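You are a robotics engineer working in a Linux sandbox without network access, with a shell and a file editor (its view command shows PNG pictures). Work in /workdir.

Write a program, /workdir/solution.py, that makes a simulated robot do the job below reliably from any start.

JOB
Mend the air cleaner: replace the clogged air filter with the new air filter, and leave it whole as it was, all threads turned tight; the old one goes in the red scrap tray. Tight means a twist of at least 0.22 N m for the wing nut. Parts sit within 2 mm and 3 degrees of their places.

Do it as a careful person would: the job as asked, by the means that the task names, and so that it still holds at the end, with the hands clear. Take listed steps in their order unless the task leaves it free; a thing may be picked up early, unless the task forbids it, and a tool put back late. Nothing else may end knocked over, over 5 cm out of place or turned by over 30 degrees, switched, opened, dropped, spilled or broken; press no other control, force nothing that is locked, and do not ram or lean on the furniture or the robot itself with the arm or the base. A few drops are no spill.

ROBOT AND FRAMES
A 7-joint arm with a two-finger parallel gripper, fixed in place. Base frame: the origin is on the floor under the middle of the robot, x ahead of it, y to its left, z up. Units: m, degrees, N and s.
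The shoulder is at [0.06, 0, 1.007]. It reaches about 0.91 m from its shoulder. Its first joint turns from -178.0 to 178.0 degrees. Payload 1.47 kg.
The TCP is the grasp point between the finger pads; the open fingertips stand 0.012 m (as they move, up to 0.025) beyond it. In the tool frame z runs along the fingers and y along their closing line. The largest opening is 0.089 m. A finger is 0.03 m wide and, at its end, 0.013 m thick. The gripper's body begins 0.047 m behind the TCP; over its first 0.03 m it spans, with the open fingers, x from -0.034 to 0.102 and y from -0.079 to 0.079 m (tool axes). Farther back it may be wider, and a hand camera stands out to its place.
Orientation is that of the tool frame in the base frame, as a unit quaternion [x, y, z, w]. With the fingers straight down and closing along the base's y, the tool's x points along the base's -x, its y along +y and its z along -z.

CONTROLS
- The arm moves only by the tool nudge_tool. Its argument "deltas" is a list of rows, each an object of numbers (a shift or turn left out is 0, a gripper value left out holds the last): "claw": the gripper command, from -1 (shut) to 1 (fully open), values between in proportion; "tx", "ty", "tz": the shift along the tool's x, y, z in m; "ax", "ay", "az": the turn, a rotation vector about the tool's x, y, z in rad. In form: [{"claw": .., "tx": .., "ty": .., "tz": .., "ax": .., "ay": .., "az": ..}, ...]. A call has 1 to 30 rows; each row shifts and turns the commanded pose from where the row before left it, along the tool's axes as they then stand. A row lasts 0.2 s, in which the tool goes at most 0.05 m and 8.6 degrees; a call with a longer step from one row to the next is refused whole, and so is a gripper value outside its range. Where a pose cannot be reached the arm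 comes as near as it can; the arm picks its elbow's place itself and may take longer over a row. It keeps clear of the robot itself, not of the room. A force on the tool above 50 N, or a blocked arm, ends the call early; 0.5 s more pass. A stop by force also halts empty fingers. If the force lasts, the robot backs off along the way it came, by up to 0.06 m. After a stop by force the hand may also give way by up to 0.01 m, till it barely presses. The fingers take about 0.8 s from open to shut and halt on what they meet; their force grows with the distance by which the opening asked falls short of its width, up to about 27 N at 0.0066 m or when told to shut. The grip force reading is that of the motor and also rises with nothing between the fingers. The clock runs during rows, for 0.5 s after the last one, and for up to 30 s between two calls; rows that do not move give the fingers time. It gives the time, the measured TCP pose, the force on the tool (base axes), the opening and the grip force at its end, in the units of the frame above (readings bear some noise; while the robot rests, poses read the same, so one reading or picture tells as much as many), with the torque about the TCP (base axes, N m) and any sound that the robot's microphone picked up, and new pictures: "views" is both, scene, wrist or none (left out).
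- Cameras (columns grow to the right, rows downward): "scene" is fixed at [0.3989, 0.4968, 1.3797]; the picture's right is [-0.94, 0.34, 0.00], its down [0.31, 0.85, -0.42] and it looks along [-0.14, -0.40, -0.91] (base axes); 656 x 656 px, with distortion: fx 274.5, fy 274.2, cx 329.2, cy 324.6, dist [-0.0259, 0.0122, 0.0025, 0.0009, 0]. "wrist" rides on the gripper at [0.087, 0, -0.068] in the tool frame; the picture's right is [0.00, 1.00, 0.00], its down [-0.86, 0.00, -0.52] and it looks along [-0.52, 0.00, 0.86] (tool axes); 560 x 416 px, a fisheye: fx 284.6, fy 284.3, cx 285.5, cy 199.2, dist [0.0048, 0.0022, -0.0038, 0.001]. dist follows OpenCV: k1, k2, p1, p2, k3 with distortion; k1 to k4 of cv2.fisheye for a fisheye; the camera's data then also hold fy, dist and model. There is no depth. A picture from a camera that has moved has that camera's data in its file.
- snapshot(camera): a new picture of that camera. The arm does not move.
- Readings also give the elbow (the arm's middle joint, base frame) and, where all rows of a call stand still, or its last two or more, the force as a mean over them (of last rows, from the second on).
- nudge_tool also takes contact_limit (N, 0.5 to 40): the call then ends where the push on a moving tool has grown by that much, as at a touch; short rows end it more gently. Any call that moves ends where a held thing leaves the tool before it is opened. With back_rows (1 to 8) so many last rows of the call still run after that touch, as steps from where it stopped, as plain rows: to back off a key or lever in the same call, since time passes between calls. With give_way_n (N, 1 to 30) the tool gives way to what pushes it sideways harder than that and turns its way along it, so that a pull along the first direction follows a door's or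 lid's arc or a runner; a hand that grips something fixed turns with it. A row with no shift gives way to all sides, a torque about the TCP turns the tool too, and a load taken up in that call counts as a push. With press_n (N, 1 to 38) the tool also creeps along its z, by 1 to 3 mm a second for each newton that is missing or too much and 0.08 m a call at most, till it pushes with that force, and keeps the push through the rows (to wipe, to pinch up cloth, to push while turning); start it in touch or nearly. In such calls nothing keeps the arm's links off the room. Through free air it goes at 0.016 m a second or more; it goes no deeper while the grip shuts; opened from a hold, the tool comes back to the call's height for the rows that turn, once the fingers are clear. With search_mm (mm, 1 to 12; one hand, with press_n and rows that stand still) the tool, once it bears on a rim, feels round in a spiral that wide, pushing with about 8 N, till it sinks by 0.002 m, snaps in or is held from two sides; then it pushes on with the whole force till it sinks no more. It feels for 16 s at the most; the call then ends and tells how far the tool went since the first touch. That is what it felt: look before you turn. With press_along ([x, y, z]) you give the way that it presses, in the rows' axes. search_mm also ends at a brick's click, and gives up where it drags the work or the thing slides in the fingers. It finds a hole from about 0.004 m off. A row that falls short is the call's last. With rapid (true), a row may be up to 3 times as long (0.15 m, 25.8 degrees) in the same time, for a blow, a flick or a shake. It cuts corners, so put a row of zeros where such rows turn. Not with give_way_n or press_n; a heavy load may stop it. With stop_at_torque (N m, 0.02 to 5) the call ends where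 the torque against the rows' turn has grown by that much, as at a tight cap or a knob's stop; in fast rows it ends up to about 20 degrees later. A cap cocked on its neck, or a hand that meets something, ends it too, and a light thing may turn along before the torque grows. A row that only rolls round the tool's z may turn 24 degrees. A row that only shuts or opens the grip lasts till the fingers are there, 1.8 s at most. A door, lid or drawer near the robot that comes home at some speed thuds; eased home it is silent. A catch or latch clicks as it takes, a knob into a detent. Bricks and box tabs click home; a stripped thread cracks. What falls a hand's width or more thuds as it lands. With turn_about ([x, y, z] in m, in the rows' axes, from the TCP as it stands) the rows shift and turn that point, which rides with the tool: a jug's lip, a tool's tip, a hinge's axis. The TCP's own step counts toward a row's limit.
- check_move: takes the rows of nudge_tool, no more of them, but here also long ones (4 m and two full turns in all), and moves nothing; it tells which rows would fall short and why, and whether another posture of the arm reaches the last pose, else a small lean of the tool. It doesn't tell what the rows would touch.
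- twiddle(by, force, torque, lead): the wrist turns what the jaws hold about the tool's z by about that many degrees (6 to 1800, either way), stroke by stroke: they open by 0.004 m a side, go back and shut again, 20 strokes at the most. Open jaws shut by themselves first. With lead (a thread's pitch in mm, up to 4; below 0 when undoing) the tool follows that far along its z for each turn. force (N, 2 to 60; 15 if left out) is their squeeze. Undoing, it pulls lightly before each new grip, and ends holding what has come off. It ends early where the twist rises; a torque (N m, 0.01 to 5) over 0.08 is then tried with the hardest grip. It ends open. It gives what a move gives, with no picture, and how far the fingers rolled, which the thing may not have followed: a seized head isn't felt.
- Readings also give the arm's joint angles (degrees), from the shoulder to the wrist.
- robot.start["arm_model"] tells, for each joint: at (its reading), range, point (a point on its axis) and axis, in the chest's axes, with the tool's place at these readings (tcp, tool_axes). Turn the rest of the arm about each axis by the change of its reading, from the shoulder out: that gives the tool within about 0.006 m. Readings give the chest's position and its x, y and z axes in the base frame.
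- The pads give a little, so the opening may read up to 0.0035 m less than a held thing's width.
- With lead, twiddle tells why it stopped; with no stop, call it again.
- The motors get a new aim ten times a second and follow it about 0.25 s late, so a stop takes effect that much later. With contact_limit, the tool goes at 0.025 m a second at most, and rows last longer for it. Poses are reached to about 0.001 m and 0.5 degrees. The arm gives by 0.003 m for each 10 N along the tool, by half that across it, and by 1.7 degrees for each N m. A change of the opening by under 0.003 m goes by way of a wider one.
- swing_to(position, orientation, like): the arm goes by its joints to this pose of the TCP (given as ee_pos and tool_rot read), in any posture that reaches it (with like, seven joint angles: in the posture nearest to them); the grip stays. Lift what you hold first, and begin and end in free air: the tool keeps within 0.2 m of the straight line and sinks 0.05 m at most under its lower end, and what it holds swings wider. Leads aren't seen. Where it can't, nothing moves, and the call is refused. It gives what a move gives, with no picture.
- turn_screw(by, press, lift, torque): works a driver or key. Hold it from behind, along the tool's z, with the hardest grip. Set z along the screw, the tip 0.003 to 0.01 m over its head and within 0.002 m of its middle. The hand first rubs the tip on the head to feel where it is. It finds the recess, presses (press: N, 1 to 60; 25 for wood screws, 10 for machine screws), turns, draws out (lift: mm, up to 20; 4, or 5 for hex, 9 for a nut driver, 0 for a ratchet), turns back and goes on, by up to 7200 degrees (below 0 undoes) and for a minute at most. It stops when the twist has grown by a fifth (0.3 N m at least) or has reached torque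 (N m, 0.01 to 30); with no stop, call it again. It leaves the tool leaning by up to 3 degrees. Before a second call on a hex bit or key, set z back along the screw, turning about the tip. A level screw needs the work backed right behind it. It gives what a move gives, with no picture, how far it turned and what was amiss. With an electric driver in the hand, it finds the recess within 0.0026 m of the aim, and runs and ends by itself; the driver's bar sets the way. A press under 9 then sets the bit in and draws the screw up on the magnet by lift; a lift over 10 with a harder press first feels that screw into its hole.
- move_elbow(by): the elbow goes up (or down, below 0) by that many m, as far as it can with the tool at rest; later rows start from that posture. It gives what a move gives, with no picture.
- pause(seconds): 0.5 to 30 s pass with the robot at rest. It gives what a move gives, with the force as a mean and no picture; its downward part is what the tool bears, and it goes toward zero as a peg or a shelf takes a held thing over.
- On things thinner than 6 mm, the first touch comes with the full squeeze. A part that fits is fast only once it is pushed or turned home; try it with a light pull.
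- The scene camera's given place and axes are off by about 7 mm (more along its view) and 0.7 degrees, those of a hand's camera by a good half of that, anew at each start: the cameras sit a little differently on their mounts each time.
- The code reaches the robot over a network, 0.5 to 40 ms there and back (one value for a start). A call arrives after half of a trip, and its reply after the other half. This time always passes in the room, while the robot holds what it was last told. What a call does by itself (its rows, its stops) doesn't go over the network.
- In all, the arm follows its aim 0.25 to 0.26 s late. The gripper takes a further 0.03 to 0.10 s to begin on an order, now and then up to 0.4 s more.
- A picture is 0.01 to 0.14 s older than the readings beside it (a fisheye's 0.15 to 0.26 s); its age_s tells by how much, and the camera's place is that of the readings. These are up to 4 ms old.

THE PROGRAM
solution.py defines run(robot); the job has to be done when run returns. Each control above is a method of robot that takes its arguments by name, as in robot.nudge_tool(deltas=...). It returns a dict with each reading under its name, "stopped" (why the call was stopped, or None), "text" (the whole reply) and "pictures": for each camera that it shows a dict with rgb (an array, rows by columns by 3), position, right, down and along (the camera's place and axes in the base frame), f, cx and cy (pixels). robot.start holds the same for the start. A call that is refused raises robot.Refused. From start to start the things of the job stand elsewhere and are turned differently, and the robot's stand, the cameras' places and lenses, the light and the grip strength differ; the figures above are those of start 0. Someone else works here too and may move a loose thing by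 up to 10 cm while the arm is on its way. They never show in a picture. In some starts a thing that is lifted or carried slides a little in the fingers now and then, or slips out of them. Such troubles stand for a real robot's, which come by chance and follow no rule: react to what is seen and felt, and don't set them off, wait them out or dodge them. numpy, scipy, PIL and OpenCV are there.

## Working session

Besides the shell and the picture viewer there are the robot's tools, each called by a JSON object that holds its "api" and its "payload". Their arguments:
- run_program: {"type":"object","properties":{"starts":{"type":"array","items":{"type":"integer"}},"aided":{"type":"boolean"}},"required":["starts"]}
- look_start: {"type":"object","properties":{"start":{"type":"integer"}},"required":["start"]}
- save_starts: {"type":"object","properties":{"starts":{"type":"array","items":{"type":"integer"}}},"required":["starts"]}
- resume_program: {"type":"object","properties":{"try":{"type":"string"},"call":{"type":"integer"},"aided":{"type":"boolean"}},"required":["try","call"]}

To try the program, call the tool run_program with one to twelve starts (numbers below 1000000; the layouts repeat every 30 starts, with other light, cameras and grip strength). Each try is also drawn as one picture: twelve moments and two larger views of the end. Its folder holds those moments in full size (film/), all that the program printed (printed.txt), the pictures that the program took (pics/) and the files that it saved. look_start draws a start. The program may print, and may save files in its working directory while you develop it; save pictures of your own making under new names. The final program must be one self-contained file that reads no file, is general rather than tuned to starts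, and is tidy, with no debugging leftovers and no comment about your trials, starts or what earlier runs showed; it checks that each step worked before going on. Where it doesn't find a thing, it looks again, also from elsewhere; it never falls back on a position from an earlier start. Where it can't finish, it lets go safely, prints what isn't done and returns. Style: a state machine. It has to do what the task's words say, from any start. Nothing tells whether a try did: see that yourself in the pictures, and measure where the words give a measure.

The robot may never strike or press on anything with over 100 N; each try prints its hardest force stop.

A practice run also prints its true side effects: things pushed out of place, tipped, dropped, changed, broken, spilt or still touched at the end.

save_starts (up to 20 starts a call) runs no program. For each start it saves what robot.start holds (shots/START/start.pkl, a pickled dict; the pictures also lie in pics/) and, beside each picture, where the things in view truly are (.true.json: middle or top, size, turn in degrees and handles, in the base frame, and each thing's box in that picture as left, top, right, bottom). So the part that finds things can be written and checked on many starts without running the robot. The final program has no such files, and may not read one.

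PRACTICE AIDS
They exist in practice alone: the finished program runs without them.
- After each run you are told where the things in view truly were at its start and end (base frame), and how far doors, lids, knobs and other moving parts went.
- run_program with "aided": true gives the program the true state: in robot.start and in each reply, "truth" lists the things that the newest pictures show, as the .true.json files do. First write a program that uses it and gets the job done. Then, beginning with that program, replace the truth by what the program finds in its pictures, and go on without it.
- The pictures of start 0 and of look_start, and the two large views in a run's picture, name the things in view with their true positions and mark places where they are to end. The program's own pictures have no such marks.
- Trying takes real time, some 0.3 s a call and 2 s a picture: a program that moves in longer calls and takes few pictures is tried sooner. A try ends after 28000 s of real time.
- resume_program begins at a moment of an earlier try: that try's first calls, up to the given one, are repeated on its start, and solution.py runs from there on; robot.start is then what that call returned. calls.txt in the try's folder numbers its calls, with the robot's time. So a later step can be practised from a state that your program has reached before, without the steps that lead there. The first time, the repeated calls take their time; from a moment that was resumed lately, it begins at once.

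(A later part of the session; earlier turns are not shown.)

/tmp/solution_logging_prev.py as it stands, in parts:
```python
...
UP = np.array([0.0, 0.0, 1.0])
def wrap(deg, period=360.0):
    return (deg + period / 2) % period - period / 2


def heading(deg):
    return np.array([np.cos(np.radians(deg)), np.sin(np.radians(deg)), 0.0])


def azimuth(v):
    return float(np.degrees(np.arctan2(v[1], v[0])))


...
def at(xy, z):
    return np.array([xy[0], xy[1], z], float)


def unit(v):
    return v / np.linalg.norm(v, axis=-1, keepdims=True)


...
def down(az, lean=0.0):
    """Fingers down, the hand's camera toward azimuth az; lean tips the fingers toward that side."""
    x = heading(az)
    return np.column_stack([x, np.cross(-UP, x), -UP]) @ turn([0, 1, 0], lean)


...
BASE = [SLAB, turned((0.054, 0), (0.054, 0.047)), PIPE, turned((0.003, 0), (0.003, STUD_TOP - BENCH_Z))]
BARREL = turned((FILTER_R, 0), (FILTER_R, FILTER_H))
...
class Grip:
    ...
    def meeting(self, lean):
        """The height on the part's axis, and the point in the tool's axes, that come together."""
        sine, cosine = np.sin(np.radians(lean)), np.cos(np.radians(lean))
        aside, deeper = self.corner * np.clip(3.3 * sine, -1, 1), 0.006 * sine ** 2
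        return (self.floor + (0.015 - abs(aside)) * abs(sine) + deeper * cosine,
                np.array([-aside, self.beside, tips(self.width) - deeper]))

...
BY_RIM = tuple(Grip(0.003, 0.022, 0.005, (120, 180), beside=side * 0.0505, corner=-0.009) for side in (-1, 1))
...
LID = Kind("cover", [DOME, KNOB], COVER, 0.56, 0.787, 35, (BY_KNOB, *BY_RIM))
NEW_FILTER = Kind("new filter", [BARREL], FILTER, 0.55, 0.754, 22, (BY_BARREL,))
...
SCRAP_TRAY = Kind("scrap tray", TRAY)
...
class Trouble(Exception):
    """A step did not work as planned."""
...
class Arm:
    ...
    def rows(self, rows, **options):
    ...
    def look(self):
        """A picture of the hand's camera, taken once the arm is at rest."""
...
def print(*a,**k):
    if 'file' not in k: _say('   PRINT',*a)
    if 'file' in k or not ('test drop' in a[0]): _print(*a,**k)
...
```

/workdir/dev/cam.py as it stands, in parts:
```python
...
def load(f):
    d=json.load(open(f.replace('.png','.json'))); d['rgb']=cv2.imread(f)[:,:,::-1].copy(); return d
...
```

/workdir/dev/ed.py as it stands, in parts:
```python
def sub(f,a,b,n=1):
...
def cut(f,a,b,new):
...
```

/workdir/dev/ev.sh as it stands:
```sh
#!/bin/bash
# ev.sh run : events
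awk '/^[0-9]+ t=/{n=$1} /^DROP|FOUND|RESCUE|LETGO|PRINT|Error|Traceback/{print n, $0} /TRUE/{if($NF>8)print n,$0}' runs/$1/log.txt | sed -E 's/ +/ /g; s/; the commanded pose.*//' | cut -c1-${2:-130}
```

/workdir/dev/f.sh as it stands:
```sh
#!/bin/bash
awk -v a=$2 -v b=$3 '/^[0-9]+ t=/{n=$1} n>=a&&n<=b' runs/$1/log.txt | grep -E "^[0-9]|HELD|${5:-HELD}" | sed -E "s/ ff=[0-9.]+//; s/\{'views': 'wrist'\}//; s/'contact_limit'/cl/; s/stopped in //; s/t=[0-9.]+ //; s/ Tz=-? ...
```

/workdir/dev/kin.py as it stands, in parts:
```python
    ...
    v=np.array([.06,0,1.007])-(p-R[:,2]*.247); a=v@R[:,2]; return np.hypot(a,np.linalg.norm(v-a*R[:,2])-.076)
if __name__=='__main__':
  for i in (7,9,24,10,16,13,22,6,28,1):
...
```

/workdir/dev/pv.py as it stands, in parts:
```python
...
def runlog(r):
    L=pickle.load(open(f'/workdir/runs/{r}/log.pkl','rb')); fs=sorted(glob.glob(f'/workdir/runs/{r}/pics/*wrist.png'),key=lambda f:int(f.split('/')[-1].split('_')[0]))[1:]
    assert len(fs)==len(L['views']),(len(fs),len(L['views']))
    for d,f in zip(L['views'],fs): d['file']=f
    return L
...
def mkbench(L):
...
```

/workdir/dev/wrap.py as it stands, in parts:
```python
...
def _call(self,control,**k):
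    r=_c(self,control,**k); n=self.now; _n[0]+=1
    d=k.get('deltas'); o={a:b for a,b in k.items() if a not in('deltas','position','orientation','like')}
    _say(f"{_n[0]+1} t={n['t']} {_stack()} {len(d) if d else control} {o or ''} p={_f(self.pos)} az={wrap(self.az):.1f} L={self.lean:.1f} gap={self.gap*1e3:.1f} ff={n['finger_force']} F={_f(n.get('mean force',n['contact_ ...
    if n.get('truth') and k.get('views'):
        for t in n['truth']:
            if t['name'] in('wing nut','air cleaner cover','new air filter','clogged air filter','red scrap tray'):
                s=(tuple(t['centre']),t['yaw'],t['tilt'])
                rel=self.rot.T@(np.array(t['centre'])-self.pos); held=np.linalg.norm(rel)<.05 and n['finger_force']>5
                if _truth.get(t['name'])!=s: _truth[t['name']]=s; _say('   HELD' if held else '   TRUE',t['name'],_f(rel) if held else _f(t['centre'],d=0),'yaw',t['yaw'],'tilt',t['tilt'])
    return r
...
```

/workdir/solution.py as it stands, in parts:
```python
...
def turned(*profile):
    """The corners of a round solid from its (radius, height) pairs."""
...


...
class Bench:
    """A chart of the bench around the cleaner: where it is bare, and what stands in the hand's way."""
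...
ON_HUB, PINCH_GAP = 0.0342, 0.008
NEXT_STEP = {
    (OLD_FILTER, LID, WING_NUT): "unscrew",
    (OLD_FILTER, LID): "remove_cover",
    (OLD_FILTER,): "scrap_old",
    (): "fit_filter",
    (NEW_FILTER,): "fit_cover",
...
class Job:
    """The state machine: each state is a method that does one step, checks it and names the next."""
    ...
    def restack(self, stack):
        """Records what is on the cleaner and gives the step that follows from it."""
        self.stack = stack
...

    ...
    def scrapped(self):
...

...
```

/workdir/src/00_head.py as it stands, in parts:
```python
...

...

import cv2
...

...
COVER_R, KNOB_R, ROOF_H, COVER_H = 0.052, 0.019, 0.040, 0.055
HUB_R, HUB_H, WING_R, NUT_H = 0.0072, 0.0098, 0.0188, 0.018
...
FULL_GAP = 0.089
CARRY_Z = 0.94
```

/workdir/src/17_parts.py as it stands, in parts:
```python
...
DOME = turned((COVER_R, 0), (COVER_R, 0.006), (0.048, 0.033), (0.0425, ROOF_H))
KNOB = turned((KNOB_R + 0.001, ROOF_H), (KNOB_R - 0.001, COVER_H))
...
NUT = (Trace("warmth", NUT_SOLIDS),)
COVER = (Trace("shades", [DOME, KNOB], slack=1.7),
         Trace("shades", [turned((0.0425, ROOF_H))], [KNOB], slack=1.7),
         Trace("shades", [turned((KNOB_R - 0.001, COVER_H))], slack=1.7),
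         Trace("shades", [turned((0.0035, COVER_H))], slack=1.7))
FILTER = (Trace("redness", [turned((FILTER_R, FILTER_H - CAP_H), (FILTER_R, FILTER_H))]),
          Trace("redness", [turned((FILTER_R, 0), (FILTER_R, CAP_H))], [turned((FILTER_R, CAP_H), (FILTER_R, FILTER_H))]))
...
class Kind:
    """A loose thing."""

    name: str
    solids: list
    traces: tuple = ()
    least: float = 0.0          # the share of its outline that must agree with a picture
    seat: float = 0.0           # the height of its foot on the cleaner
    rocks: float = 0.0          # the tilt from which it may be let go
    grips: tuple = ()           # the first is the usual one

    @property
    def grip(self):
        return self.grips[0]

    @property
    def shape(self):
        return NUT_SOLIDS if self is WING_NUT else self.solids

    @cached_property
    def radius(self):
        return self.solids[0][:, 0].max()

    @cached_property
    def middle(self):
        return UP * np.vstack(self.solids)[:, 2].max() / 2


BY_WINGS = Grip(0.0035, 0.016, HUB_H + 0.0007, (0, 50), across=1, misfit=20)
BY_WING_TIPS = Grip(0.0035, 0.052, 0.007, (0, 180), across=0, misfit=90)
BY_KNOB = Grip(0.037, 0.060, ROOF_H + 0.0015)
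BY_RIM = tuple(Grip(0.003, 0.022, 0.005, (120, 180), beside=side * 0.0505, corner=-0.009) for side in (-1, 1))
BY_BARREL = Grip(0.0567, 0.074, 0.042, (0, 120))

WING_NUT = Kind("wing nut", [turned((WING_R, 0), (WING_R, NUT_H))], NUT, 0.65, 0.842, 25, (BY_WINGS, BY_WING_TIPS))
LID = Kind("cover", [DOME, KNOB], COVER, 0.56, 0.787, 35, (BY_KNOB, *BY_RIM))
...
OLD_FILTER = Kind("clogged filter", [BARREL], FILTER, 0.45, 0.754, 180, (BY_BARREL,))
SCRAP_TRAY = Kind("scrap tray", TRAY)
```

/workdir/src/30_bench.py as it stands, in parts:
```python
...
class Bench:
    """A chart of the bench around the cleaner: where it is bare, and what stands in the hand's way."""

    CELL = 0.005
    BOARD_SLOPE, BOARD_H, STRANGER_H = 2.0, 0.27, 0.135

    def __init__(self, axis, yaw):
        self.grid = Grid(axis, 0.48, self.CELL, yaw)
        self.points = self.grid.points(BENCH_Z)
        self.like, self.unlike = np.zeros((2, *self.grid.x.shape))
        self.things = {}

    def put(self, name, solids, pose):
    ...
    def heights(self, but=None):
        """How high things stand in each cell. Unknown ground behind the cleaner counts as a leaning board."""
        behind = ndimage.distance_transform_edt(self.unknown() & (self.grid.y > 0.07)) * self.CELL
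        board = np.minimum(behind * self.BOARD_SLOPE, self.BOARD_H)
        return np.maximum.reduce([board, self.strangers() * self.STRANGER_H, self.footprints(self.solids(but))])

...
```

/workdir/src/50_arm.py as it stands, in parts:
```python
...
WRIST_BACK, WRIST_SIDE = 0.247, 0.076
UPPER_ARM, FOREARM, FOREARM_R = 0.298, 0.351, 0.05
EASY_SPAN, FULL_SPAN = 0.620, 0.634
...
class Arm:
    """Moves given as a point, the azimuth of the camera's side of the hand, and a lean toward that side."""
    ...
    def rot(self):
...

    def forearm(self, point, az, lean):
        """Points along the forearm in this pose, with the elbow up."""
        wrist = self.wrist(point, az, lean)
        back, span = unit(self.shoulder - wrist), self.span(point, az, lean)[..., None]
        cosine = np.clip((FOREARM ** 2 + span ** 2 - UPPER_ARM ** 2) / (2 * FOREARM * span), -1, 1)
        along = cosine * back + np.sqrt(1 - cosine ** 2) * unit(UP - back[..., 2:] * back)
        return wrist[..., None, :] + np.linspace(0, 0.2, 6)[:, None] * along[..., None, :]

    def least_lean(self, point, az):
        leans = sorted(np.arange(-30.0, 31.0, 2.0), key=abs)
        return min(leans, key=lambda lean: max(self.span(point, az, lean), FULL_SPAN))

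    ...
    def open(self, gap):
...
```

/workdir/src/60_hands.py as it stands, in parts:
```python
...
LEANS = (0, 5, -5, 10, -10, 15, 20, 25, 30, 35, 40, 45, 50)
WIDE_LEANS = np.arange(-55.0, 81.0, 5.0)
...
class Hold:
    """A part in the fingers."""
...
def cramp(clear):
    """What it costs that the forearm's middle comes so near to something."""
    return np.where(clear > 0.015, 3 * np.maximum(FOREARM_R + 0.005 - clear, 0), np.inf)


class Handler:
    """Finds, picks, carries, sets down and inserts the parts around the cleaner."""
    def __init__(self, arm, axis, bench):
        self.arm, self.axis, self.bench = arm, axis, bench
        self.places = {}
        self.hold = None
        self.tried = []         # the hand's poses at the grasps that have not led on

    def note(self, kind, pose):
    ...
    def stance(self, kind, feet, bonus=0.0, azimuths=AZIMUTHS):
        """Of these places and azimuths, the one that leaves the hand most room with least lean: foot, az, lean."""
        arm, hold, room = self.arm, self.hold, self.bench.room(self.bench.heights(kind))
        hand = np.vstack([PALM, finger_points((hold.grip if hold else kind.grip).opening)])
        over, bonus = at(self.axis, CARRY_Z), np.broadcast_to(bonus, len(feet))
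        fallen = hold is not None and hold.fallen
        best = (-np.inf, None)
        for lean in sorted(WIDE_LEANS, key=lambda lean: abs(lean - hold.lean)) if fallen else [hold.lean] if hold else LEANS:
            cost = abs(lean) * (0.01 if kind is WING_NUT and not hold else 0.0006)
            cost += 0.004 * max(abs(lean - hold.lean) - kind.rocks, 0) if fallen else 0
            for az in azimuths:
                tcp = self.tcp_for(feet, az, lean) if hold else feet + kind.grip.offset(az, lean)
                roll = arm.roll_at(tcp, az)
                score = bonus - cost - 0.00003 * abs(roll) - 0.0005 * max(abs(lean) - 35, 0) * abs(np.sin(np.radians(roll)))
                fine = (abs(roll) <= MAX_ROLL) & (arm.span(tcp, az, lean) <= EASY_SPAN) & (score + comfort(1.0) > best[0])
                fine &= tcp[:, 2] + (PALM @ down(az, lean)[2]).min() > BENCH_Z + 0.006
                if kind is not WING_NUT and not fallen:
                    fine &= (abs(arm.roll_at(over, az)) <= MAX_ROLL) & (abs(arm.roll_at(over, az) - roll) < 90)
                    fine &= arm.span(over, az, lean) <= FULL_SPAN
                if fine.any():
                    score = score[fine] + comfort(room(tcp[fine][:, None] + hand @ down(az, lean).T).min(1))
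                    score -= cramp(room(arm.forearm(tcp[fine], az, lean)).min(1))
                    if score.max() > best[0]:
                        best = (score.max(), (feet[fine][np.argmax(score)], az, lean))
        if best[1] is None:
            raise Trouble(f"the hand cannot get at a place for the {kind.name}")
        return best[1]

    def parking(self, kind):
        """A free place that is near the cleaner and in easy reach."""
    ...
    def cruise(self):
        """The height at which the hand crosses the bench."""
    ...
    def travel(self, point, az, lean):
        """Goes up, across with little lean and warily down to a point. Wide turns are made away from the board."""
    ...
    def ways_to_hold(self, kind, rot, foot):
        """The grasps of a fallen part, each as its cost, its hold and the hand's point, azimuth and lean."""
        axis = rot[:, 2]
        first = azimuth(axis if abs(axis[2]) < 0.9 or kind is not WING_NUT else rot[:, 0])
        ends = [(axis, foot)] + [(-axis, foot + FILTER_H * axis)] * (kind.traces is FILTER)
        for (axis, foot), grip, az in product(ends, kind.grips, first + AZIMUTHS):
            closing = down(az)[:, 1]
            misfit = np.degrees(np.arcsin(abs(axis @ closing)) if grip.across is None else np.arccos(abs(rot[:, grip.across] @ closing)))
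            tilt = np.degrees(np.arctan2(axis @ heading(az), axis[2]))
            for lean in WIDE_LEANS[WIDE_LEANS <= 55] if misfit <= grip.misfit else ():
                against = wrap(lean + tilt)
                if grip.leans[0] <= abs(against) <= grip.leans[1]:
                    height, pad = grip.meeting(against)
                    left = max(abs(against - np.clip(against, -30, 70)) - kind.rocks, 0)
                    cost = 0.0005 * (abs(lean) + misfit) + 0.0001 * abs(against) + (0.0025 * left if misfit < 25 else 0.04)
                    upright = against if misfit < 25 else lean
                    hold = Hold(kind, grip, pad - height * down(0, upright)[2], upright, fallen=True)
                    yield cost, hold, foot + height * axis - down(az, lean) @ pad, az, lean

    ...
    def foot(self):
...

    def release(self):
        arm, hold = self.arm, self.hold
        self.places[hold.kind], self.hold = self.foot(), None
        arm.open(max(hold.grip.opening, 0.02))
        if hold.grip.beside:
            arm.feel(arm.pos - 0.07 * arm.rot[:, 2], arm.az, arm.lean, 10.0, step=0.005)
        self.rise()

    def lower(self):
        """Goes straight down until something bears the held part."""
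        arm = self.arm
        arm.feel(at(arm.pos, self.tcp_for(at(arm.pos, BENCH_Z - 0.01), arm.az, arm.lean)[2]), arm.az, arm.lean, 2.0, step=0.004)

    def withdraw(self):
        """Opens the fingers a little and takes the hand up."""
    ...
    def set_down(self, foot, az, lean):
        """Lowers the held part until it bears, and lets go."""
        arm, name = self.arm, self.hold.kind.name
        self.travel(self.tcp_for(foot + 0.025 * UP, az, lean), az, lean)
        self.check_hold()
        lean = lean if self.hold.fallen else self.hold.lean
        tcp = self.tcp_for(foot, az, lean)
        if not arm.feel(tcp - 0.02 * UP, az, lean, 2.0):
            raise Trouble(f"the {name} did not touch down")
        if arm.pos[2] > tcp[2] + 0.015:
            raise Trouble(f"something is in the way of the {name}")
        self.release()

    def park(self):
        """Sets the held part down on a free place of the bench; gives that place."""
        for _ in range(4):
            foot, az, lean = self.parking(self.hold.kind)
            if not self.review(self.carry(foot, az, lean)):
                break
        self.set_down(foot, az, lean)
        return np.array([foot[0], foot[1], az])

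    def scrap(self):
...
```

View /workdir/runs/026_start93/film.png

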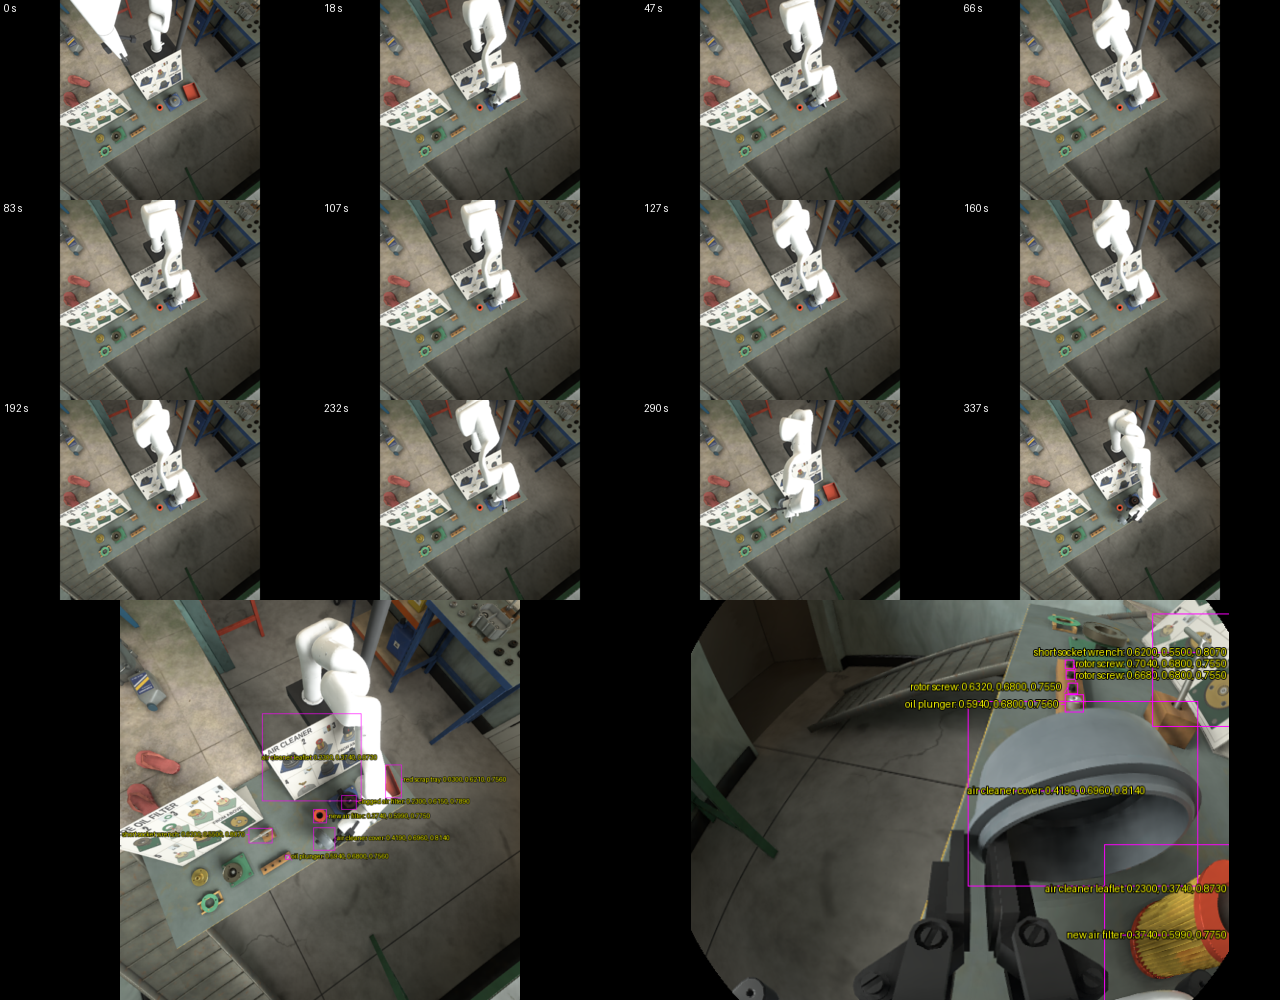

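```bash
cd /workdir && cat > /tmp/e2.py <<'EOF'
exec(open('/workdir/dev/ed.py').read())
cut('50_arm.py','    def forearm(self','    def least_lean','''    def links(self, point, az, lean):
        """Points along the forearm in this pose, with the elbow up, and under the bulge of the elbow."""
        wrist = self.wrist(point, az, lean)
        back, span = unit(self.shoulder - wrist), self.span(point, az, lean)[..., None]
        cosine = np.clip((FOREARM ** 2 + span ** 2 - UPPER_ARM ** 2) / (2 * FOREARM * span), -1, 1)
        elbow = wrist + FOREARM * (cosine * back + np.sqrt(1 - cosine ** 2) * unit(UP - back[..., 2:] * back))
        return np.stack([wrist + part * (elbow - wrist) for part in np.linspace(0, 0.75, 7)]
                        + [elbow + part * (self.shoulder - elbow) - ELBOW_BULGE * UP for part in (0, 0.2)], -2)

''')
sub('50_arm.py','UPPER_ARM, FOREARM, FOREARM_R = 0.298, 0.351, 0.05','UPPER_ARM, FOREARM, FOREARM_R, ELBOW_BULGE = 0.298, 0.351, 0.05, 0.045')
sub('60_hands.py','arm.forearm(','arm.links(',2)
sub('60_hands.py',"the forearm's middle comes","the middle of the arm's links comes")
sub('30_bench.py','''        board = np.minimum(behind * self.BOARD_SLOPE, self.BOARD_H)
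''','''        board = np.minimum(behind * self.BOARD_SLOPE, self.BOARD_H) * (self.grid.y < self.BOARD_BACK)
''')
sub('30_bench.py','BOARD_SLOPE, BOARD_H, STRANGER_H = 2.0, 0.27, 0.135','BOARD_SLOPE, BOARD_H, BOARD_BACK, STRANGER_H = 2.0, 0.27, 0.36, 0.135')
EOF
python3 /tmp/e2.py; cat > /tmp/t43.py <<'EOF'
exec(open('/workdir/dev/pv.py').read()); exec(open('/workdir/src/50_arm.py').read()); exec(open('/workdir/src/60_hands.py').read())
def setup(r):
    L=pickle.load(open(f'{r}/log.pkl','rb')); b=mkbench(L)
    a=Arm.__new__(Arm); a.shoulder=np.array([0.06,0,1.007])
    h=Handler(a,at(L['cleaner'],0),b); T={}
    for d in L['views']:
        for t in d['truth'] or []: T.setdefault(t['name'],t)
    for k,n in((SCRAP_TRAY,'red scrap tray'),(NEW_FILTER,'new air filter')): h.note(k,np.array([*T[n]['centre'][:2],T[n]['yaw']]))
    b.put('cleaner',BASE+[BARREL+.014*UP],L['cleaner'])
    return h
if __name__=='__main__':
  for r in sys.argv[1:]:
    h=setup(r); out=[]
    for side in (0,1):
        g=BY_RIM[side]; ht,pad=g.meeting(125); h.hold=Hold(LID,g,pad-ht*down(0,125)[2],125,True)
        f,az,l=h.parking(LID); out.append((((f-h.axis)@h.bench.grid.rot)[:2].round(2).tolist(),int(wrap(az-h.bench.grid.rot[0,0]*0-azimuth(h.bench.grid.rot[:,0]))),int(l)))
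    print(r[-2:],((h.arm.shoulder-h.axis)@h.bench.grid.rot)[:2].round(2),out,flush=True)
EOF
time python3 /tmp/t43.py runs/022_* runs/023_* runs/025_start8[4-9]
```

```text
60 [ 0.23 -0.53] [([-0.27, 0.05], 134, 75), ([-0.16, 0.03], 149, 75)]
61 [0.04 0.62] [([-0.15, -0.08], 179, 55), ([-0.17, -0.08], -150, 50)]
62 [ 0.22 -0.49] [([-0.27, 0.02], 119, 75), ([-0.26, 0.02], 134, 75)]
63 [0.17 0.61] [([-0.28, 0.07], 149, 55), ([-0.28, -0.0], -75, 65)]
64 [ 0.12 -0.49] [([-0.28, 0.05], 134, 75), ([-0.29, 0.03], 134, 75)]
65 [0.04 0.62] [([-0.23, -0.08], -90, 75), ([-0.27, -0.06], -75, 75)]
66 [0.34 0.57] [([-0.16, -0.05], 164, 55), ([-0.15, -0.08], -165, 65)]
67 [0.28 0.56] [([-0.24, 0.03], 164, 60), ([-0.21, 0.04], -165, 55)]
68 [0.27 0.57] [([-0.15, -0.08], -179, 55), ([-0.16, -0.06], -164, 55)]
69 [0.23 0.56] [([-0.24, 0.02], 150, 65), ([-0.23, 0.03], -164, 55)]
70 [0.29 0.57] [([-0.25, 0.06], 149, 60), ([-0.14, 0.07], 179, 75)]
71 [0.17 0.61] [([-0.14, -0.09], 179, 55), ([-0.2, -0.09], -150, 65)]
72 [-0.26 -0.54] [([-0.17, -0.07], 74, 75), ([-0.17, -0.07], 104, 75)]
73 [0.19 0.62] [([-0.14, 0.05], 150, 55), ([-0.16, -0.07], -44, 65)]
74 [0.18 0.61] [([-0.17, -0.06], -164, 50), ([-0.17, -0.06], -149, 50)]
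75 [0.29 0.57] [([-0.17, -0.06], 165, 55), ([-0.21, -0.06], -164, 65)]
76 [0.29 0.57] [([-0.23, 0.07], -105, 60), ([-0.26, 0.02], -75, 75)]
77 [ 0.38 -0.38] [([-0.26, 0.07], 119, 75), ([-0.16, 0.06], 149, 70)]
78 [ 0.28 -0.37] [([-0.16, -0.07], 120, 75), ([-0.16, -0.07], 150, 75)]
79 [-0.01 -0.64] [([-0.16, -0.07], 90, 75), ([-0.16, -0.07], 120, 75)]
80 [0.28 0.55] [([-0.26, 0.07], -120, 55), ([-0.26, -0.02], -75, 75)]
81 [ 0.12 -0.59] [([-0.17, 0.02], 89, 75), ([-0.17, 0.02], 119, 75)]
82 [0.34 0.57] [([-0.22, -0.06], 179, 60), ([-0.15, -0.07], -165, 70)]
83 [0.18 0.6 ] [([-0.17, -0.05], -75, 75), ([-0.19, -0.05], -60, 75)]
84 [0.23 0.56] [([-0.15, 0.03], 165, 55), ([-0.15, -0.08], -164, 65)]
85 [ 0.32 -0.49] [([-0.27, -0.11], 119, 75), ([-0.27, -0.11], 149, 75)]
86 [0.17 0.62] [([-0.15, -0.01], -179, 55), ([-0.16, -0.07], -44, 60)]
87 [0.22 0.61] [([-0.16, -0.07], 179, 50), ([-0.28, -0.01], -75, 75)]
88 [0.18 0.62] [([-0.24, 0.06], -104, 60), ([-0.27, 0.01], -74, 65)]
89 [ 0.28 -0.57] [([-0.25, 0.02], 135, 75), ([-0.26, 0.01], 150, 75)]
real	1m39.463s
user	1m30.244s
sys	0m8.067s
```

```bash
cd /workdir && cp -r src src_v3 && cat > /tmp/e3.py <<'EOF'
exec(open('/workdir/dev/ed.py').read())
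sub('17_parts.py','''    rocks: float = 0.0          # the tilt from which it may be let go
''','''    rests: tuple = ()           # the tilts at which it lies still, each with its play and the cost of leaving it so
''')
sub('17_parts.py','''        return UP * np.vstack(self.solids)[:, 2].max() / 2
''','''        return UP * np.vstack(self.solids)[:, 2].max() / 2

    def toll(self, upright, lean):
        """What it costs to let go of the part at one lean of the hand, if it is upright at another."""
        offs = [(abs(abs(upright - lean) - tilt), play, cost) for tilt, play, cost in self.rests]
        return LEAN_COST * lean ** 2 + min(cost + 0.0005 * off + 0.005 * max(off - play, 0) for off, play, cost in offs)
''')
cut('17_parts.py','WING_NUT = Kind(','SCRAP_TRAY =','''WING_NUT = Kind("wing nut", [turned((WING_R, 0), (WING_R, NUT_H))], NUT, 0.65, 0.842, [(0, 25, 0)], (BY_WINGS, BY_WING_TIPS))
LID = Kind("cover", [DOME, KNOB], COVER, 0.56, 0.787, [(0, 30, 0), (98, 3, 0.06), (180, 10, 0.15)], (BY_KNOB, *BY_RIM))
NEW_FILTER = Kind("new filter", [BARREL], FILTER, 0.55, 0.754, [(0, 22, 0), (90, 5, 0.08)], (BY_BARREL,))
OLD_FILTER = Kind("clogged filter", [BARREL], FILTER, 0.45, 0.754, [(0, 45, 0), (90, 45, 0)], (BY_BARREL,))
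''')
sub('00_head.py','CARRY_Z = 0.94\n','CARRY_Z = 0.94\nLEAN_COST = 0.00001\n')
sub('60_hands.py','''        for lean in sorted(WIDE_LEANS, key=lambda lean: abs(lean - hold.lean)) if fallen else [hold.lean] if hold else LEANS:
            cost = abs(lean) * (0.01 if kind is WING_NUT and not hold else 0.0006)
            cost += 0.004 * max(abs(lean - hold.lean) - kind.rocks, 0) if fallen else 0
            for az in azimuths:
''','''        if fallen:
            leans = sorted((kind.toll(hold.lean, lean), lean) for lean in WIDE_LEANS)
        else:
            leans = [(0.0, hold.lean)] if hold else [(abs(lean) * (0.01 if kind is WING_NUT else 0.0006), lean) for lean in LEANS]
        for cost, lean in leans:
            for az in azimuths:
''')
sub('60_hands.py','''                    left = max(abs(against - np.clip(against, -30, 70)) - kind.rocks, 0)
                    cost = 0.0005 * (abs(lean) + misfit) + 0.0001 * abs(against) + (0.0025 * left if misfit < 25 else 0.04)
''','''                    toll = min(kind.toll(against, after) for after in range(-30, 61, 5)) if misfit < 25 else 0.06
                    cost = LEAN_COST * lean ** 2 + 0.0005 * misfit + toll
''')
# failed parking places, fallback
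sub('60_hands.py','''        self.set_down(foot, az, lean)
        return np.array([foot[0], foot[1], az])
''','''        self.tried.append((foot, down(az, lean)))
        self.set_down(foot, az, lean)
        self.tried.pop()
        return np.array([foot[0], foot[1], az])
''')
sub('60_hands.py',"# the hand's poses at the grasps that have not led on","# the poses at the grasps and the free places that have not led on")
sub('60_hands.py','''        """Goes straight down until something bears the held part."""
        arm = self.arm
''','''        """Goes straight down until something bears the held part."""
        arm = self.arm
        if abs(arm.lean) > 37:
            self.travel(at(arm.pos, self.cruise()), arm.az, np.clip(arm.lean, -30, 35))
''')
EOF
python3 /tmp/e3.py; cat > dev/resume.py <<'EOF'

# ---- practice: go on from a moment of an earlier try
_run0=run
class _Rb:
    def __init__(s,r): s.__dict__['r']=r; s.__dict__['start']=dict(r.start,**{'chest position':[0,0,1.007],'arm_model':{'point':[None,np.array([0.06,0,0])]}})
    def __getattr__(s,k): return getattr(s.r,k)
_jr=Job.run
def _jrun(self):
    L=_pk.load(open(f'/workdir/runs/{FROM}/log.pkl','rb')); self.arm.mount=L['mount']; self.cleaner=L['cleaner']
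    axis=at(self.cleaner,0); b=Bench(axis,self.cleaner[2]); b.like,b.unlike=L['bench']; self.hands=h=Handler(self.arm,axis,b); T={}
    for d in L['views']:
        if d['call']<=CALL:
            for t in d['truth'] or []: T[t['name']]=t
    K={'red scrap tray':SCRAP_TRAY,'new air filter':NEW_FILTER,'air cleaner cover':LID,'wing nut':WING_NUT}
    self.part=eval(PART); self.stack=eval(STACK); self.tight_z=WING_NUT.seat+ON_HUB+0.001
    for n,k in K.items():
        if k not in self.stack and n in T: h.note(k,np.array([*T[n]['centre'][:2],T[n]['yaw']]))
    h.places[self.part]=np.array(NEAR); self.restack(self.stack); _n[0]=CALL-1
    if OLD_FILTER not in self.stack and self.part is not OLD_FILTER: h.places[OLD_FILTER]=h.places[SCRAP_TRAY]; self.scrapped()
    Job.survey=lambda s:'recover'
    if STOP:
        for st in set(NEXT_STEP.values()): setattr(Job,st,lambda s:'done')
    _jr(self)
Job.run=_jrun
def run(robot): _run0(_Rb(robot))
EOF
cat > dev/mkr.sh <<'EOF'
#!/bin/bash
# mkr.sh FROM CALL PART STACK NEAR STOP
cd /workdir; (cat src/*.py dev/wrap.py; echo "FROM='$1'; CALL=$2; PART='$3'; STACK='$4'; NEAR=$5; STOP=${6:-1}"; cat dev/resume.py) > solution.py; python3 -c "import ast;ast.parse(open('solution.py').read())"
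EOF
chmod +x dev/mkr.sh; dev/mkr.sh 025_start93 151 LID '(OLD_FILTER,)' '[0.505,0.536,0.87]' 1; grep -h "TRUE wing" runs/025_start93/log.txt | head
```

```text
   TRUE wing nut [230 615 851] yaw 180.0 tilt 0
   TRUE wing nut [120 545 749] yaw 0.0 tilt 0
```

{"api": "resume_program", "payload": {"try": "025_start93", "call": 151, "aided": true}}

```text
start 93: the program ran to its end; ended at 1330 s after 392 calls; force stops 0; side effects: ac cover on the floor; picture: runs/027_start93/film.png
truly, at the start (base frame, m): new air filter middle [0.373, 0.597, 0.775], turned 151.0 degrees; air cleaner cover middle [0.23, 0.615, 0.814], turned 180.0 degrees; wing nut middle [0.23, 0.615, 0.851], turned 180.0 degrees; scrap top [0.03, 0.621, 0.744], turned 168.0 degrees; air cleaner leaflet middle [0.23, 0.374, 0.873], turned 180.0 degrees
truly, at the end (base frame, m): new air filter middle [0.371, 0.593, 0.775], turned 151.0 degrees; air cleaner cover middle [0.428, 1.392, 0.027], turned 29.0 degrees; wing nut middle [0.122, 0.544, 0.749], turned 0.0 degrees; clogged air filter middle [0.23, 0.615, 0.789], turned 180.0 degrees; scrap top [0.03, 0.621, 0.744], turned 168.0 degrees; red scrap tray middle [0.03, 0.621, 0.756], turned 168.0 degrees; air cleaner leaflet middle [0.23, 0.374, 0.873], turned 180.0 degrees
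recover: the fingers struck something at the cover
recover: the cover is not in the fingers
recover: the cover is not in sight
recover: the cover is not in sight
recover: the cover is not in sight
recover: the cover is not in sight
Not done: stopped at the step 'recover'. On the cleaner: clogged filter.
```

```bash
cd /workdir && dev/ev.sh 027_start93 110 | head -24; dev/f.sh 027_start93 164 186 140 TRUE| cut -c1-140
```

```text
155 TRUE air cleaner cover [481 489 767] yaw -150.0 tilt 180
159 FOUND cover [480 491 769] tilt 175 toward 115 merit 0.67 from axis 279
166 RESCUE cover grip 2 against -132 lean 45 gap 9.2
169 TRUE air cleaner cover [477 491 927] yaw -155.0 tilt 174
175 TRUE air cleaner cover [435 681 948] yaw 98.0 tilt 105
177 TRUE air cleaner cover [436 686 820] yaw 98.0 tilt 105
178 LETGO lean -30 of -132
187 TRUE air cleaner cover [480 701 767] yaw 65.0 tilt 180
191 FOUND cover [480 702 765] tilt 177 toward 28 merit 0.77 from axis 265
197 FOUND cover [479 701 766] tilt 179 toward 49 merit 0.78 from axis 264
207 PRINT recover: the fingers struck something at the cover
215 TRUE air cleaner cover [483 717 767] yaw 68.0 tilt 180
219 FOUND cover [484 717 766] tilt 177 toward 28 merit 0.72 from axis 274
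228 RESCUE cover grip 1 against -133 lean 50 gap 9.4
231 TRUE air cleaner cover [477 712 929] yaw 74.0 tilt 177
236 TRUE air cleaner cover [461 689 956] yaw 22.0 tilt 95
238 TRUE air cleaner cover [461 690 818] yaw 21.0 tilt 96
239 LETGO lean -35 of -133
247 TRUE air cleaner cover [435 738 767] yaw -1.0 tilt 180
251 FOUND cover [440 732 792] tilt 33 toward -53 merit 0.57 from axis 241
257 FOUND cover [435 739 766] tilt 177 toward 54 merit 0.76 from axis 240
265 RESCUE cover grip 1 against -132 lean 50 gap 10.3
268 TRUE air cleaner cover [431 734 931] yaw 7.0 tilt 177
272 TRUE air cleaner cover [400 684 953] yaw -139.0 tilt 102
164 recover/rescue/settle 3 p=[446.0 555.6 856.9] az=-20.2 L=44.9 gap=21.7 F=[-0.1 0.0 0.0] q3=-21 q7=106 
165 recover/rescue/feel 22 {cl: 2.0} p=[489.8 539.9 808.9] az=-20.8 L=45.0 gap=21.7 F=[0.9 0.4 0.0] q3=-21 q7=106 
166 recover/rescue/shut 3 p=[489.9 539.8 808.6] az=-20.8 L=44.9 gap=9.2 F=[-0.0 0.1 0.0] q3=-21 q7=106 
167 recover/rescue/lift/rise/feel 6 {cl: 12.0} p=[490.0 539.5 834.8] az=-20.8 L=44.9 gap=9.2 F=[1.0 0.2 -0.5] q3=-21 q7=105 
168 recover/rescue/lift/rise/go/go 7 p=[488.2 539.7 963.5] az=-20.8 L=44.9 gap=9.2 F=[0.3 -0.2 -0.5] q3=-21 q7=96 
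169 recover/rescue/lift/check_hold/look 1 p=[488.3 539.6 963.2] az=-20.8 L=44.9 gap=9.2 F=[-0.1 -0.3 -0.6] q3=-21 q7=96 
 TRUE air cleaner cover [477 491 927] yaw -155.0 tilt 174
170 recover/park/carry/travel/go/go 4 p=[489.3 539.4 963.6] az=-20.8 L=35.0 gap=9.2 F=[-0.4 0.1 -0.7] q3=-17 q7=89 
171 recover/park/carry/travel/go/go 4 p=[467.5 582.1 963.7] az=-20.8 L=35.0 gap=9.2 F=[-0.2 -0.0 -0.9] q3=-16 q7=89 
172 recover/park/carry/travel/go/go 30 p=[488.4 612.4 966.0] az=-171.7 L=-27.9 gap=8.9 F=[-0.7 0.2 -1.0] q3=20 q7=-113 
173 recover/park/carry/travel/go/go 3 p=[488.4 613.7 966.5] az=-165.1 L=-30.0 gap=8.9 F=[-0.3 0.3 -1.3] q3=21 q7=-116 
174 recover/park/carry/travel/go/go 5 p=[416.6 623.9 963.0] az=-164.9 L=-29.9 gap=8.9 F=[-0.0 0.1 -0.8] q3=22 q7=-108 
175 recover/park/carry/check_hold/look 1 p=[416.4 623.8 963.2] az=-164.8 L=-29.8 gap=8.9 F=[0.3 0.2 -0.8] q3=22 q7=-108 
 TRUE air cleaner cover [435 681 948] yaw 98.0 tilt 105
 TRUE red scrap tray [30 621 756] yaw 168.0 tilt 0
176 recover/park/set_down/travel/feel 27 {cl: 5.0} p=[417.7 629.3 835.1] az=-164.8 L=-30.0 gap=8.9 F=[0.5 0.1 -0.1] q3=18 q7=-99 
177 recover/park/set_down/check_hold/look 1 p=[417.7 629.3 834.7] az=-164.8 L=-29.8 gap=8.9 F=[-0.2 -0.0 -1.0] q3=18 q7=-99 
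 TRUE air cleaner cover [436 686 820] yaw 98.0 tilt 105
178 recover/park/set_down/feel 25 {cl: 2.0} p=[415.5 626.3 802.0] az=-165.3 L=-30.3 gap=8.9 F=[0.4 0.1 -0.2] q3=16 q7=-95 STOP row 19: touch
179 recover/park/set_down/release/open 2 p=[416.3 625.8 802.1] az=-165.3 L=-30.3 gap=21.8 F=[-0.1 0.2 -0.1] q3=16 q7=-95 
180 recover/park/set_down/release/feel 15 {cl: 10.0} p=[381.9 615.6 862.9] az=-165.3 L=-30.6 gap=21.8 F=[-0.5 0.5 -0.1] q3=18 q7=-95 
181 recover/park/set_down/release/rise/feel 6 {cl: 12.0} p=[379.8 617.9 888.7] az=-165.3 L=-30.6 gap=21.8 F=[0.2 0.0 -0.2] q3=20 q7=-97 
182 park/set_down/release/rise/go/go 4 p=[379.0 618.1 940.9] az=-165.1 L=-30.4 gap=21.8 F=[-0.3 -0.1 0.1] q3=22 q7=-101 
183 recover/search/look_round/travel/go/go 7 p=[232.3 613.2 937.6] az=-165.1 L=-30.4 gap=21.8 F=[-0.1 0.1 0.1] q3=25 q7=-87 
184 recover/search/look_round/travel/go/go 14 p=[229.3 614.8 941.9] az=137.3 L=30.4 gap=21.8 F=[0.1 0.1 0.3] q3=38 q7=-76 
185 recover/search/look_round/travel/go/go 8 p=[390.1 628.2 964.2] az=137.6 L=29.9 gap=21.8 F=[0.2 -0.1 0.1] q3=32 q7=-80 
186 recover/search/look_round/travel/go 3 p=[386.8 626.8 964.4] az=137.4 L=29.9 gap=21.8 F=[0.1 -0.1 -0.1] q3=33 q7=-80 
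```

```bash
cd /workdir && dev/ev.sh 027_start93 110 | grep -E "LETGO|tilt 180|tilt [0-9]$" | tr '\n' ';'; echo; grep -h -B3 -A12 "LETGO lean [67]" runs/01[6-9]_*/log.txt runs/02[01]_*/log.txt | grep -E "LETGO|TRUE air cleaner cover" | head -20
cat > /tmp/e4.py <<'EOF'
exec(open('/workdir/dev/ed.py').read())
sub('17_parts.py','[(0, 30, 0), (98, 3, 0.06), (180, 10, 0.15)]','[(0, 30, 0), (55, 25, 0.02), (180, 10, 0.2)]')
sub('60_hands.py','''    def release(self):
''','''    def topple(self):
        """Eases the pinch on the cover, which stands on its edge, and draws it over until it leans to fall upright."""
        arm, tilt = self.arm, self.hold.lean - self.arm.lean
        arm.open(arm.gap - EASE)
        steps = np.radians(np.arange(abs(tilt), 42, -2.0))
        back = -np.sign(tilt) * heading(arm.az)
        path = [COVER_R * (np.cos(step) * back + np.sin(step) * UP) for step in steps]
        for k in range(0, len(path) - 1, 5):
            arm.look()
            arm.rows([dict(zip(("tx", "ty", "tz"), map(float, arm.rot.T @ (shift - 0.0002 * UP)))) for shift in np.diff(path[k:k + 6], axis=0)], contact_limit=12.0)
        arm.look()

    def release(self):
''')
sub('60_hands.py','''            raise Trouble(f"something is in the way of the {name}")
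''','''            raise Trouble(f"something is in the way of the {name}")
        if self.hold.grip.beside and 45 < abs(self.hold.lean - lean) < 110:
            self.topple()
''')
sub('00_head.py','CARRY_Z = 0.94\n','CARRY_Z = 0.94\nEASE = 0.002\n')
EOF
python3 /tmp/e4.py; cat >> dev/resume.py <<'EOF'
_rec=Job.recover; _cnt=[0]
def _rec2(self):
    _cnt[0]+=1
    if STOP and _cnt[0]>STOP: self.arm.look(); return 'done'
    return _rec(self)
Job.recover=_rec2
EOF
dev/mkr.sh 025_start93 151 LID '(OLD_FILTER,)' '[0.505,0.536,0.87]' 1
```

```text
155 TRUE air cleaner cover [481 489 767] yaw -150.0 tilt 180;178 LETGO lean -30 of -132;187 TRUE air cleaner cover [480 701 767] yaw 65.0 tilt 180;215 TRUE air cleaner cover [483 717 767] yaw 68.0 tilt 180;239 LETGO lean -35 of -133;247 TRUE air cleaner cover [435 738 767] yaw -1.0 tilt 180;275 LETGO lean -30 of -132;304 TRUE air cleaner cover [428 1392 27] yaw 29.0 tilt 180;
   LETGO lean 75 of 96
   LETGO lean 75 of 133
   LETGO lean 70 of 90
   LETGO lean 75 of 149
   TRUE air cleaner cover [437 424 821] yaw -3.0 tilt 61
   LETGO lean 75 of 134
   TRUE air cleaner cover [324 383 768] yaw 53.0 tilt 0grep: runs/02[01]_*/log.txt: No such file or directory
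```

{"api": "resume_program", "payload": {"try": "025_start93", "call": 151, "aided": true}}

```text
start 93: the program ran to its end; ended at 315 s after 20 calls; force stops 0; side effects: none; picture: runs/028_start93/film.png
truly, at the start (base frame, m): new air filter middle [0.373, 0.597, 0.775], turned 151.0 degrees; air cleaner cover middle [0.23, 0.615, 0.814], turned 180.0 degrees; wing nut middle [0.23, 0.615, 0.851], turned 180.0 degrees; scrap top [0.03, 0.621, 0.744], turned 168.0 degrees; air cleaner leaflet middle [0.23, 0.374, 0.873], turned 180.0 degrees
truly, at the end (base frame, m): new air filter middle [0.374, 0.599, 0.775], turned 151.0 degrees; air cleaner cover middle [0.516, 0.573, 0.767], turned -165.0 degrees; wing nut middle [0.122, 0.544, 0.749], turned 0.0 degrees; clogged air filter middle [0.23, 0.615, 0.789], turned 180.0 degrees; scrap top [0.03, 0.621, 0.744], turned 168.0 degrees; short socket wrench middle [0.62, 0.55, 0.807], turned -90.0 degrees; oil plunger middle [0.594, 0.68, 0.756], turned 180.0 degrees; rotor screw middle [0.632, 0.68, 0.755], turned 180.0 degrees; rotor screw middle [0.668, 0.68, 0.755], turned 180.0 degrees; rotor screw middle [0.704, 0.68, 0.755], turned 180.0 degrees; air cleaner leaflet middle [0.23, 0.374, 0.873], turned 180.0 degrees; oil filter leaflet middle [0.82, 0.374, 0.873], turned 180.0 degrees
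recover: a part slipped out of the fingers
The air cleaner is mended.
```

```bash
cd /workdir && dev/ev.sh 028_start93 110 | head -24; grep -A40 "set_down/feel" runs/028_start93/log.txt | sed -E 's/t=[0-9.]+ recover.park.set_down.//; s/Tz.*q7=-?[0-9]+//' | grep -v look | cut -c1-170
```

```text
155 TRUE air cleaner cover [481 489 767] yaw -150.0 tilt 180
159 FOUND cover [479 493 771] tilt 164 toward 117 merit 0.65 from axis 277
167 RESCUE cover grip 1 against 141 lean -25 gap 8.3
169 PRINT recover: a part slipped out of the fingers
171 TRUE air cleaner cover [516 573 767] yaw -165.0 tilt 180
171 PRINT The air cleaner is mended.
```

```bash
cd /workdir && dev/f.sh 028_start93 162 172 150 TRUE; sed -n '/def find_fallen/,$p' src/25_fallen.py | tail -12; cat /tmp/t32.py
```

```text
162 _rec2/recover/rescue/travel/go/go 26 p=[230.4 613.9 937.9] az=147.5 L=-24.8 gap=21.9 F=[0.1 -0.2 0.0] q3=16 q7=-58 
163 _rec2/recover/rescue/travel/go/go 11 p=[483.6 544.0 940.4] az=147.3 L=-25.0 gap=21.9 F=[0.2 -0.3 0.1] q3=12 q7=-80 
164 _rec2/recover/rescue/travel/feel 14 {cl: 5.0} p=[486.8 547.1 874.9] az=147.3 L=-25.0 gap=21.9 F=[0.6 0.2 -0.2] q3=12 q7=-76 
165 _rec2/recover/rescue/settle/go 3 p=[484.0 545.7 873.5] az=147.9 L=-25.0 gap=21.9 F=[-0.2 -0.0 0.1] q3=12 q7=-76 
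166 _rec2/recover/rescue/feel 22 {cl: 2.0} p=[506.5 530.3 815.5] az=147.4 L=-25.0 gap=21.9 F=[0.3 0.4 -0.1] q3=11 q7=-75 
167 _rec2/recover/rescue/shut 3 p=[506.5 530.3 815.2] az=147.3 L=-25.0 gap=8.3 F=[-0.1 0.1 0.0] q3=11 q7=-75 
168 _rec2/recover/rescue/lift/rise/feel 6 {cl: 12.0} p=[505.5 530.9 840.8] az=147.4 L=-24.9 gap=8.3 F=[0.5 0.7 -0.8] q3=11 q7=-76 
169 _rec2/recover/rescue/lift/rise/go/go 7 p=[501.7 526.5 964.0] az=147.4 L=-25.0 gap=0.0 F=[-0.2 -0.4 0.3] q3=12 q7=-83 STOP row 7: the held thing le
170 let_go/withdraw/open 2 p=[501.7 526.5 963.9] az=147.4 L=-25.0 gap=14.6 F=[-0.2 0.2 -0.0] q3=12 q7=-83 
171 _rec2/look 1 p=[501.7 526.5 964.0] az=147.4 L=-25.0 gap=14.6 F=[-0.1 -0.0 -0.2] q3=12 q7=-83 
 TRUE air cleaner cover [516 573 767] yaw -165.0 tilt 180
    def ranked(poses, count):
        return sorted(poses, key=lambda pose: -merit(*pose))[:count]

    room, body = bench.room(bench.footprints(bench.solids(kind))), np.vstack(kind.shape) - kind.middle
    radius, reach = (0.01, 5) if kind is WING_NUT else (kind.radius, 12)
    poses = []
    for middle in blobs(views, bench, around, radius):
        poses += ranked([(rot, middle) for rot in attitudes(kind)], 10)
        poses += ranked([lowered(rot, middle) for rot in attitudes(kind)], 4)
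    poses = ranked([refined(*pose, (reach, reach, reach / 2)) for pose in poses], 5)
    rot, middle = ranked([refined(*pose, (reach / 2, 3, 2), on_bench) for pose in poses for on_bench in (False, True)], 1)[0]
    return rot, middle - rot @ kind.middle, merit(rot, middle)
exec(open('/workdir/dev/pv.py').read())
K={'wing nut':WING_NUT,'cover':LID,'new filter':NEW_FILTER,'clogged filter':OLD_FILTER}
N={'wing nut':'wing nut','cover':'air cleaner cover','new filter':'new air filter','clogged filter':'clogged air filter'}
for r in sys.argv[1:]:
    r=r[5:]; L=runlog(r); ds=[d for d in L['views'] if 'drop' in d]
    for k in range(0,len(ds),3):
        name,around,things=ds[k]['drop']; kind=K[name]
        t=next((tr(d,N[name]) for d in ds[k:k+3][::-1] if tr(d,N[name])),None)
        if len(sys.argv)==2 and "ONLY" in __import__("os").environ and str(ds[k+2]["call"]) not in __import__("os").environ["ONLY"].split(): continue
        if not t or flat(t['centre'],around)>0.2: continue
        b=mkbench(L); b.things={ {x.name:x for x in (WING_NUT,LID,NEW_FILTER,OLD_FILTER,SCRAP_TRAY)}.get(n,n):s for n,s in things.items()}
        t0=time.time(); rot,foot,q=find_fallen(kind,[mkview(L,d) for d in ds[k:k+3]],b,around); c=foot+rot@kind.middle
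        print(r[-2:],ds[k+2]['call'],name[:5],'off',round(flat(t['centre'],around)*1e3),'err',np.round((c-t['centre'])*1e3),'tilt',round(np.degrees(np.arccos(rot[2,2]))),t['tilt'],'q',round(q,2),flush=True)
```

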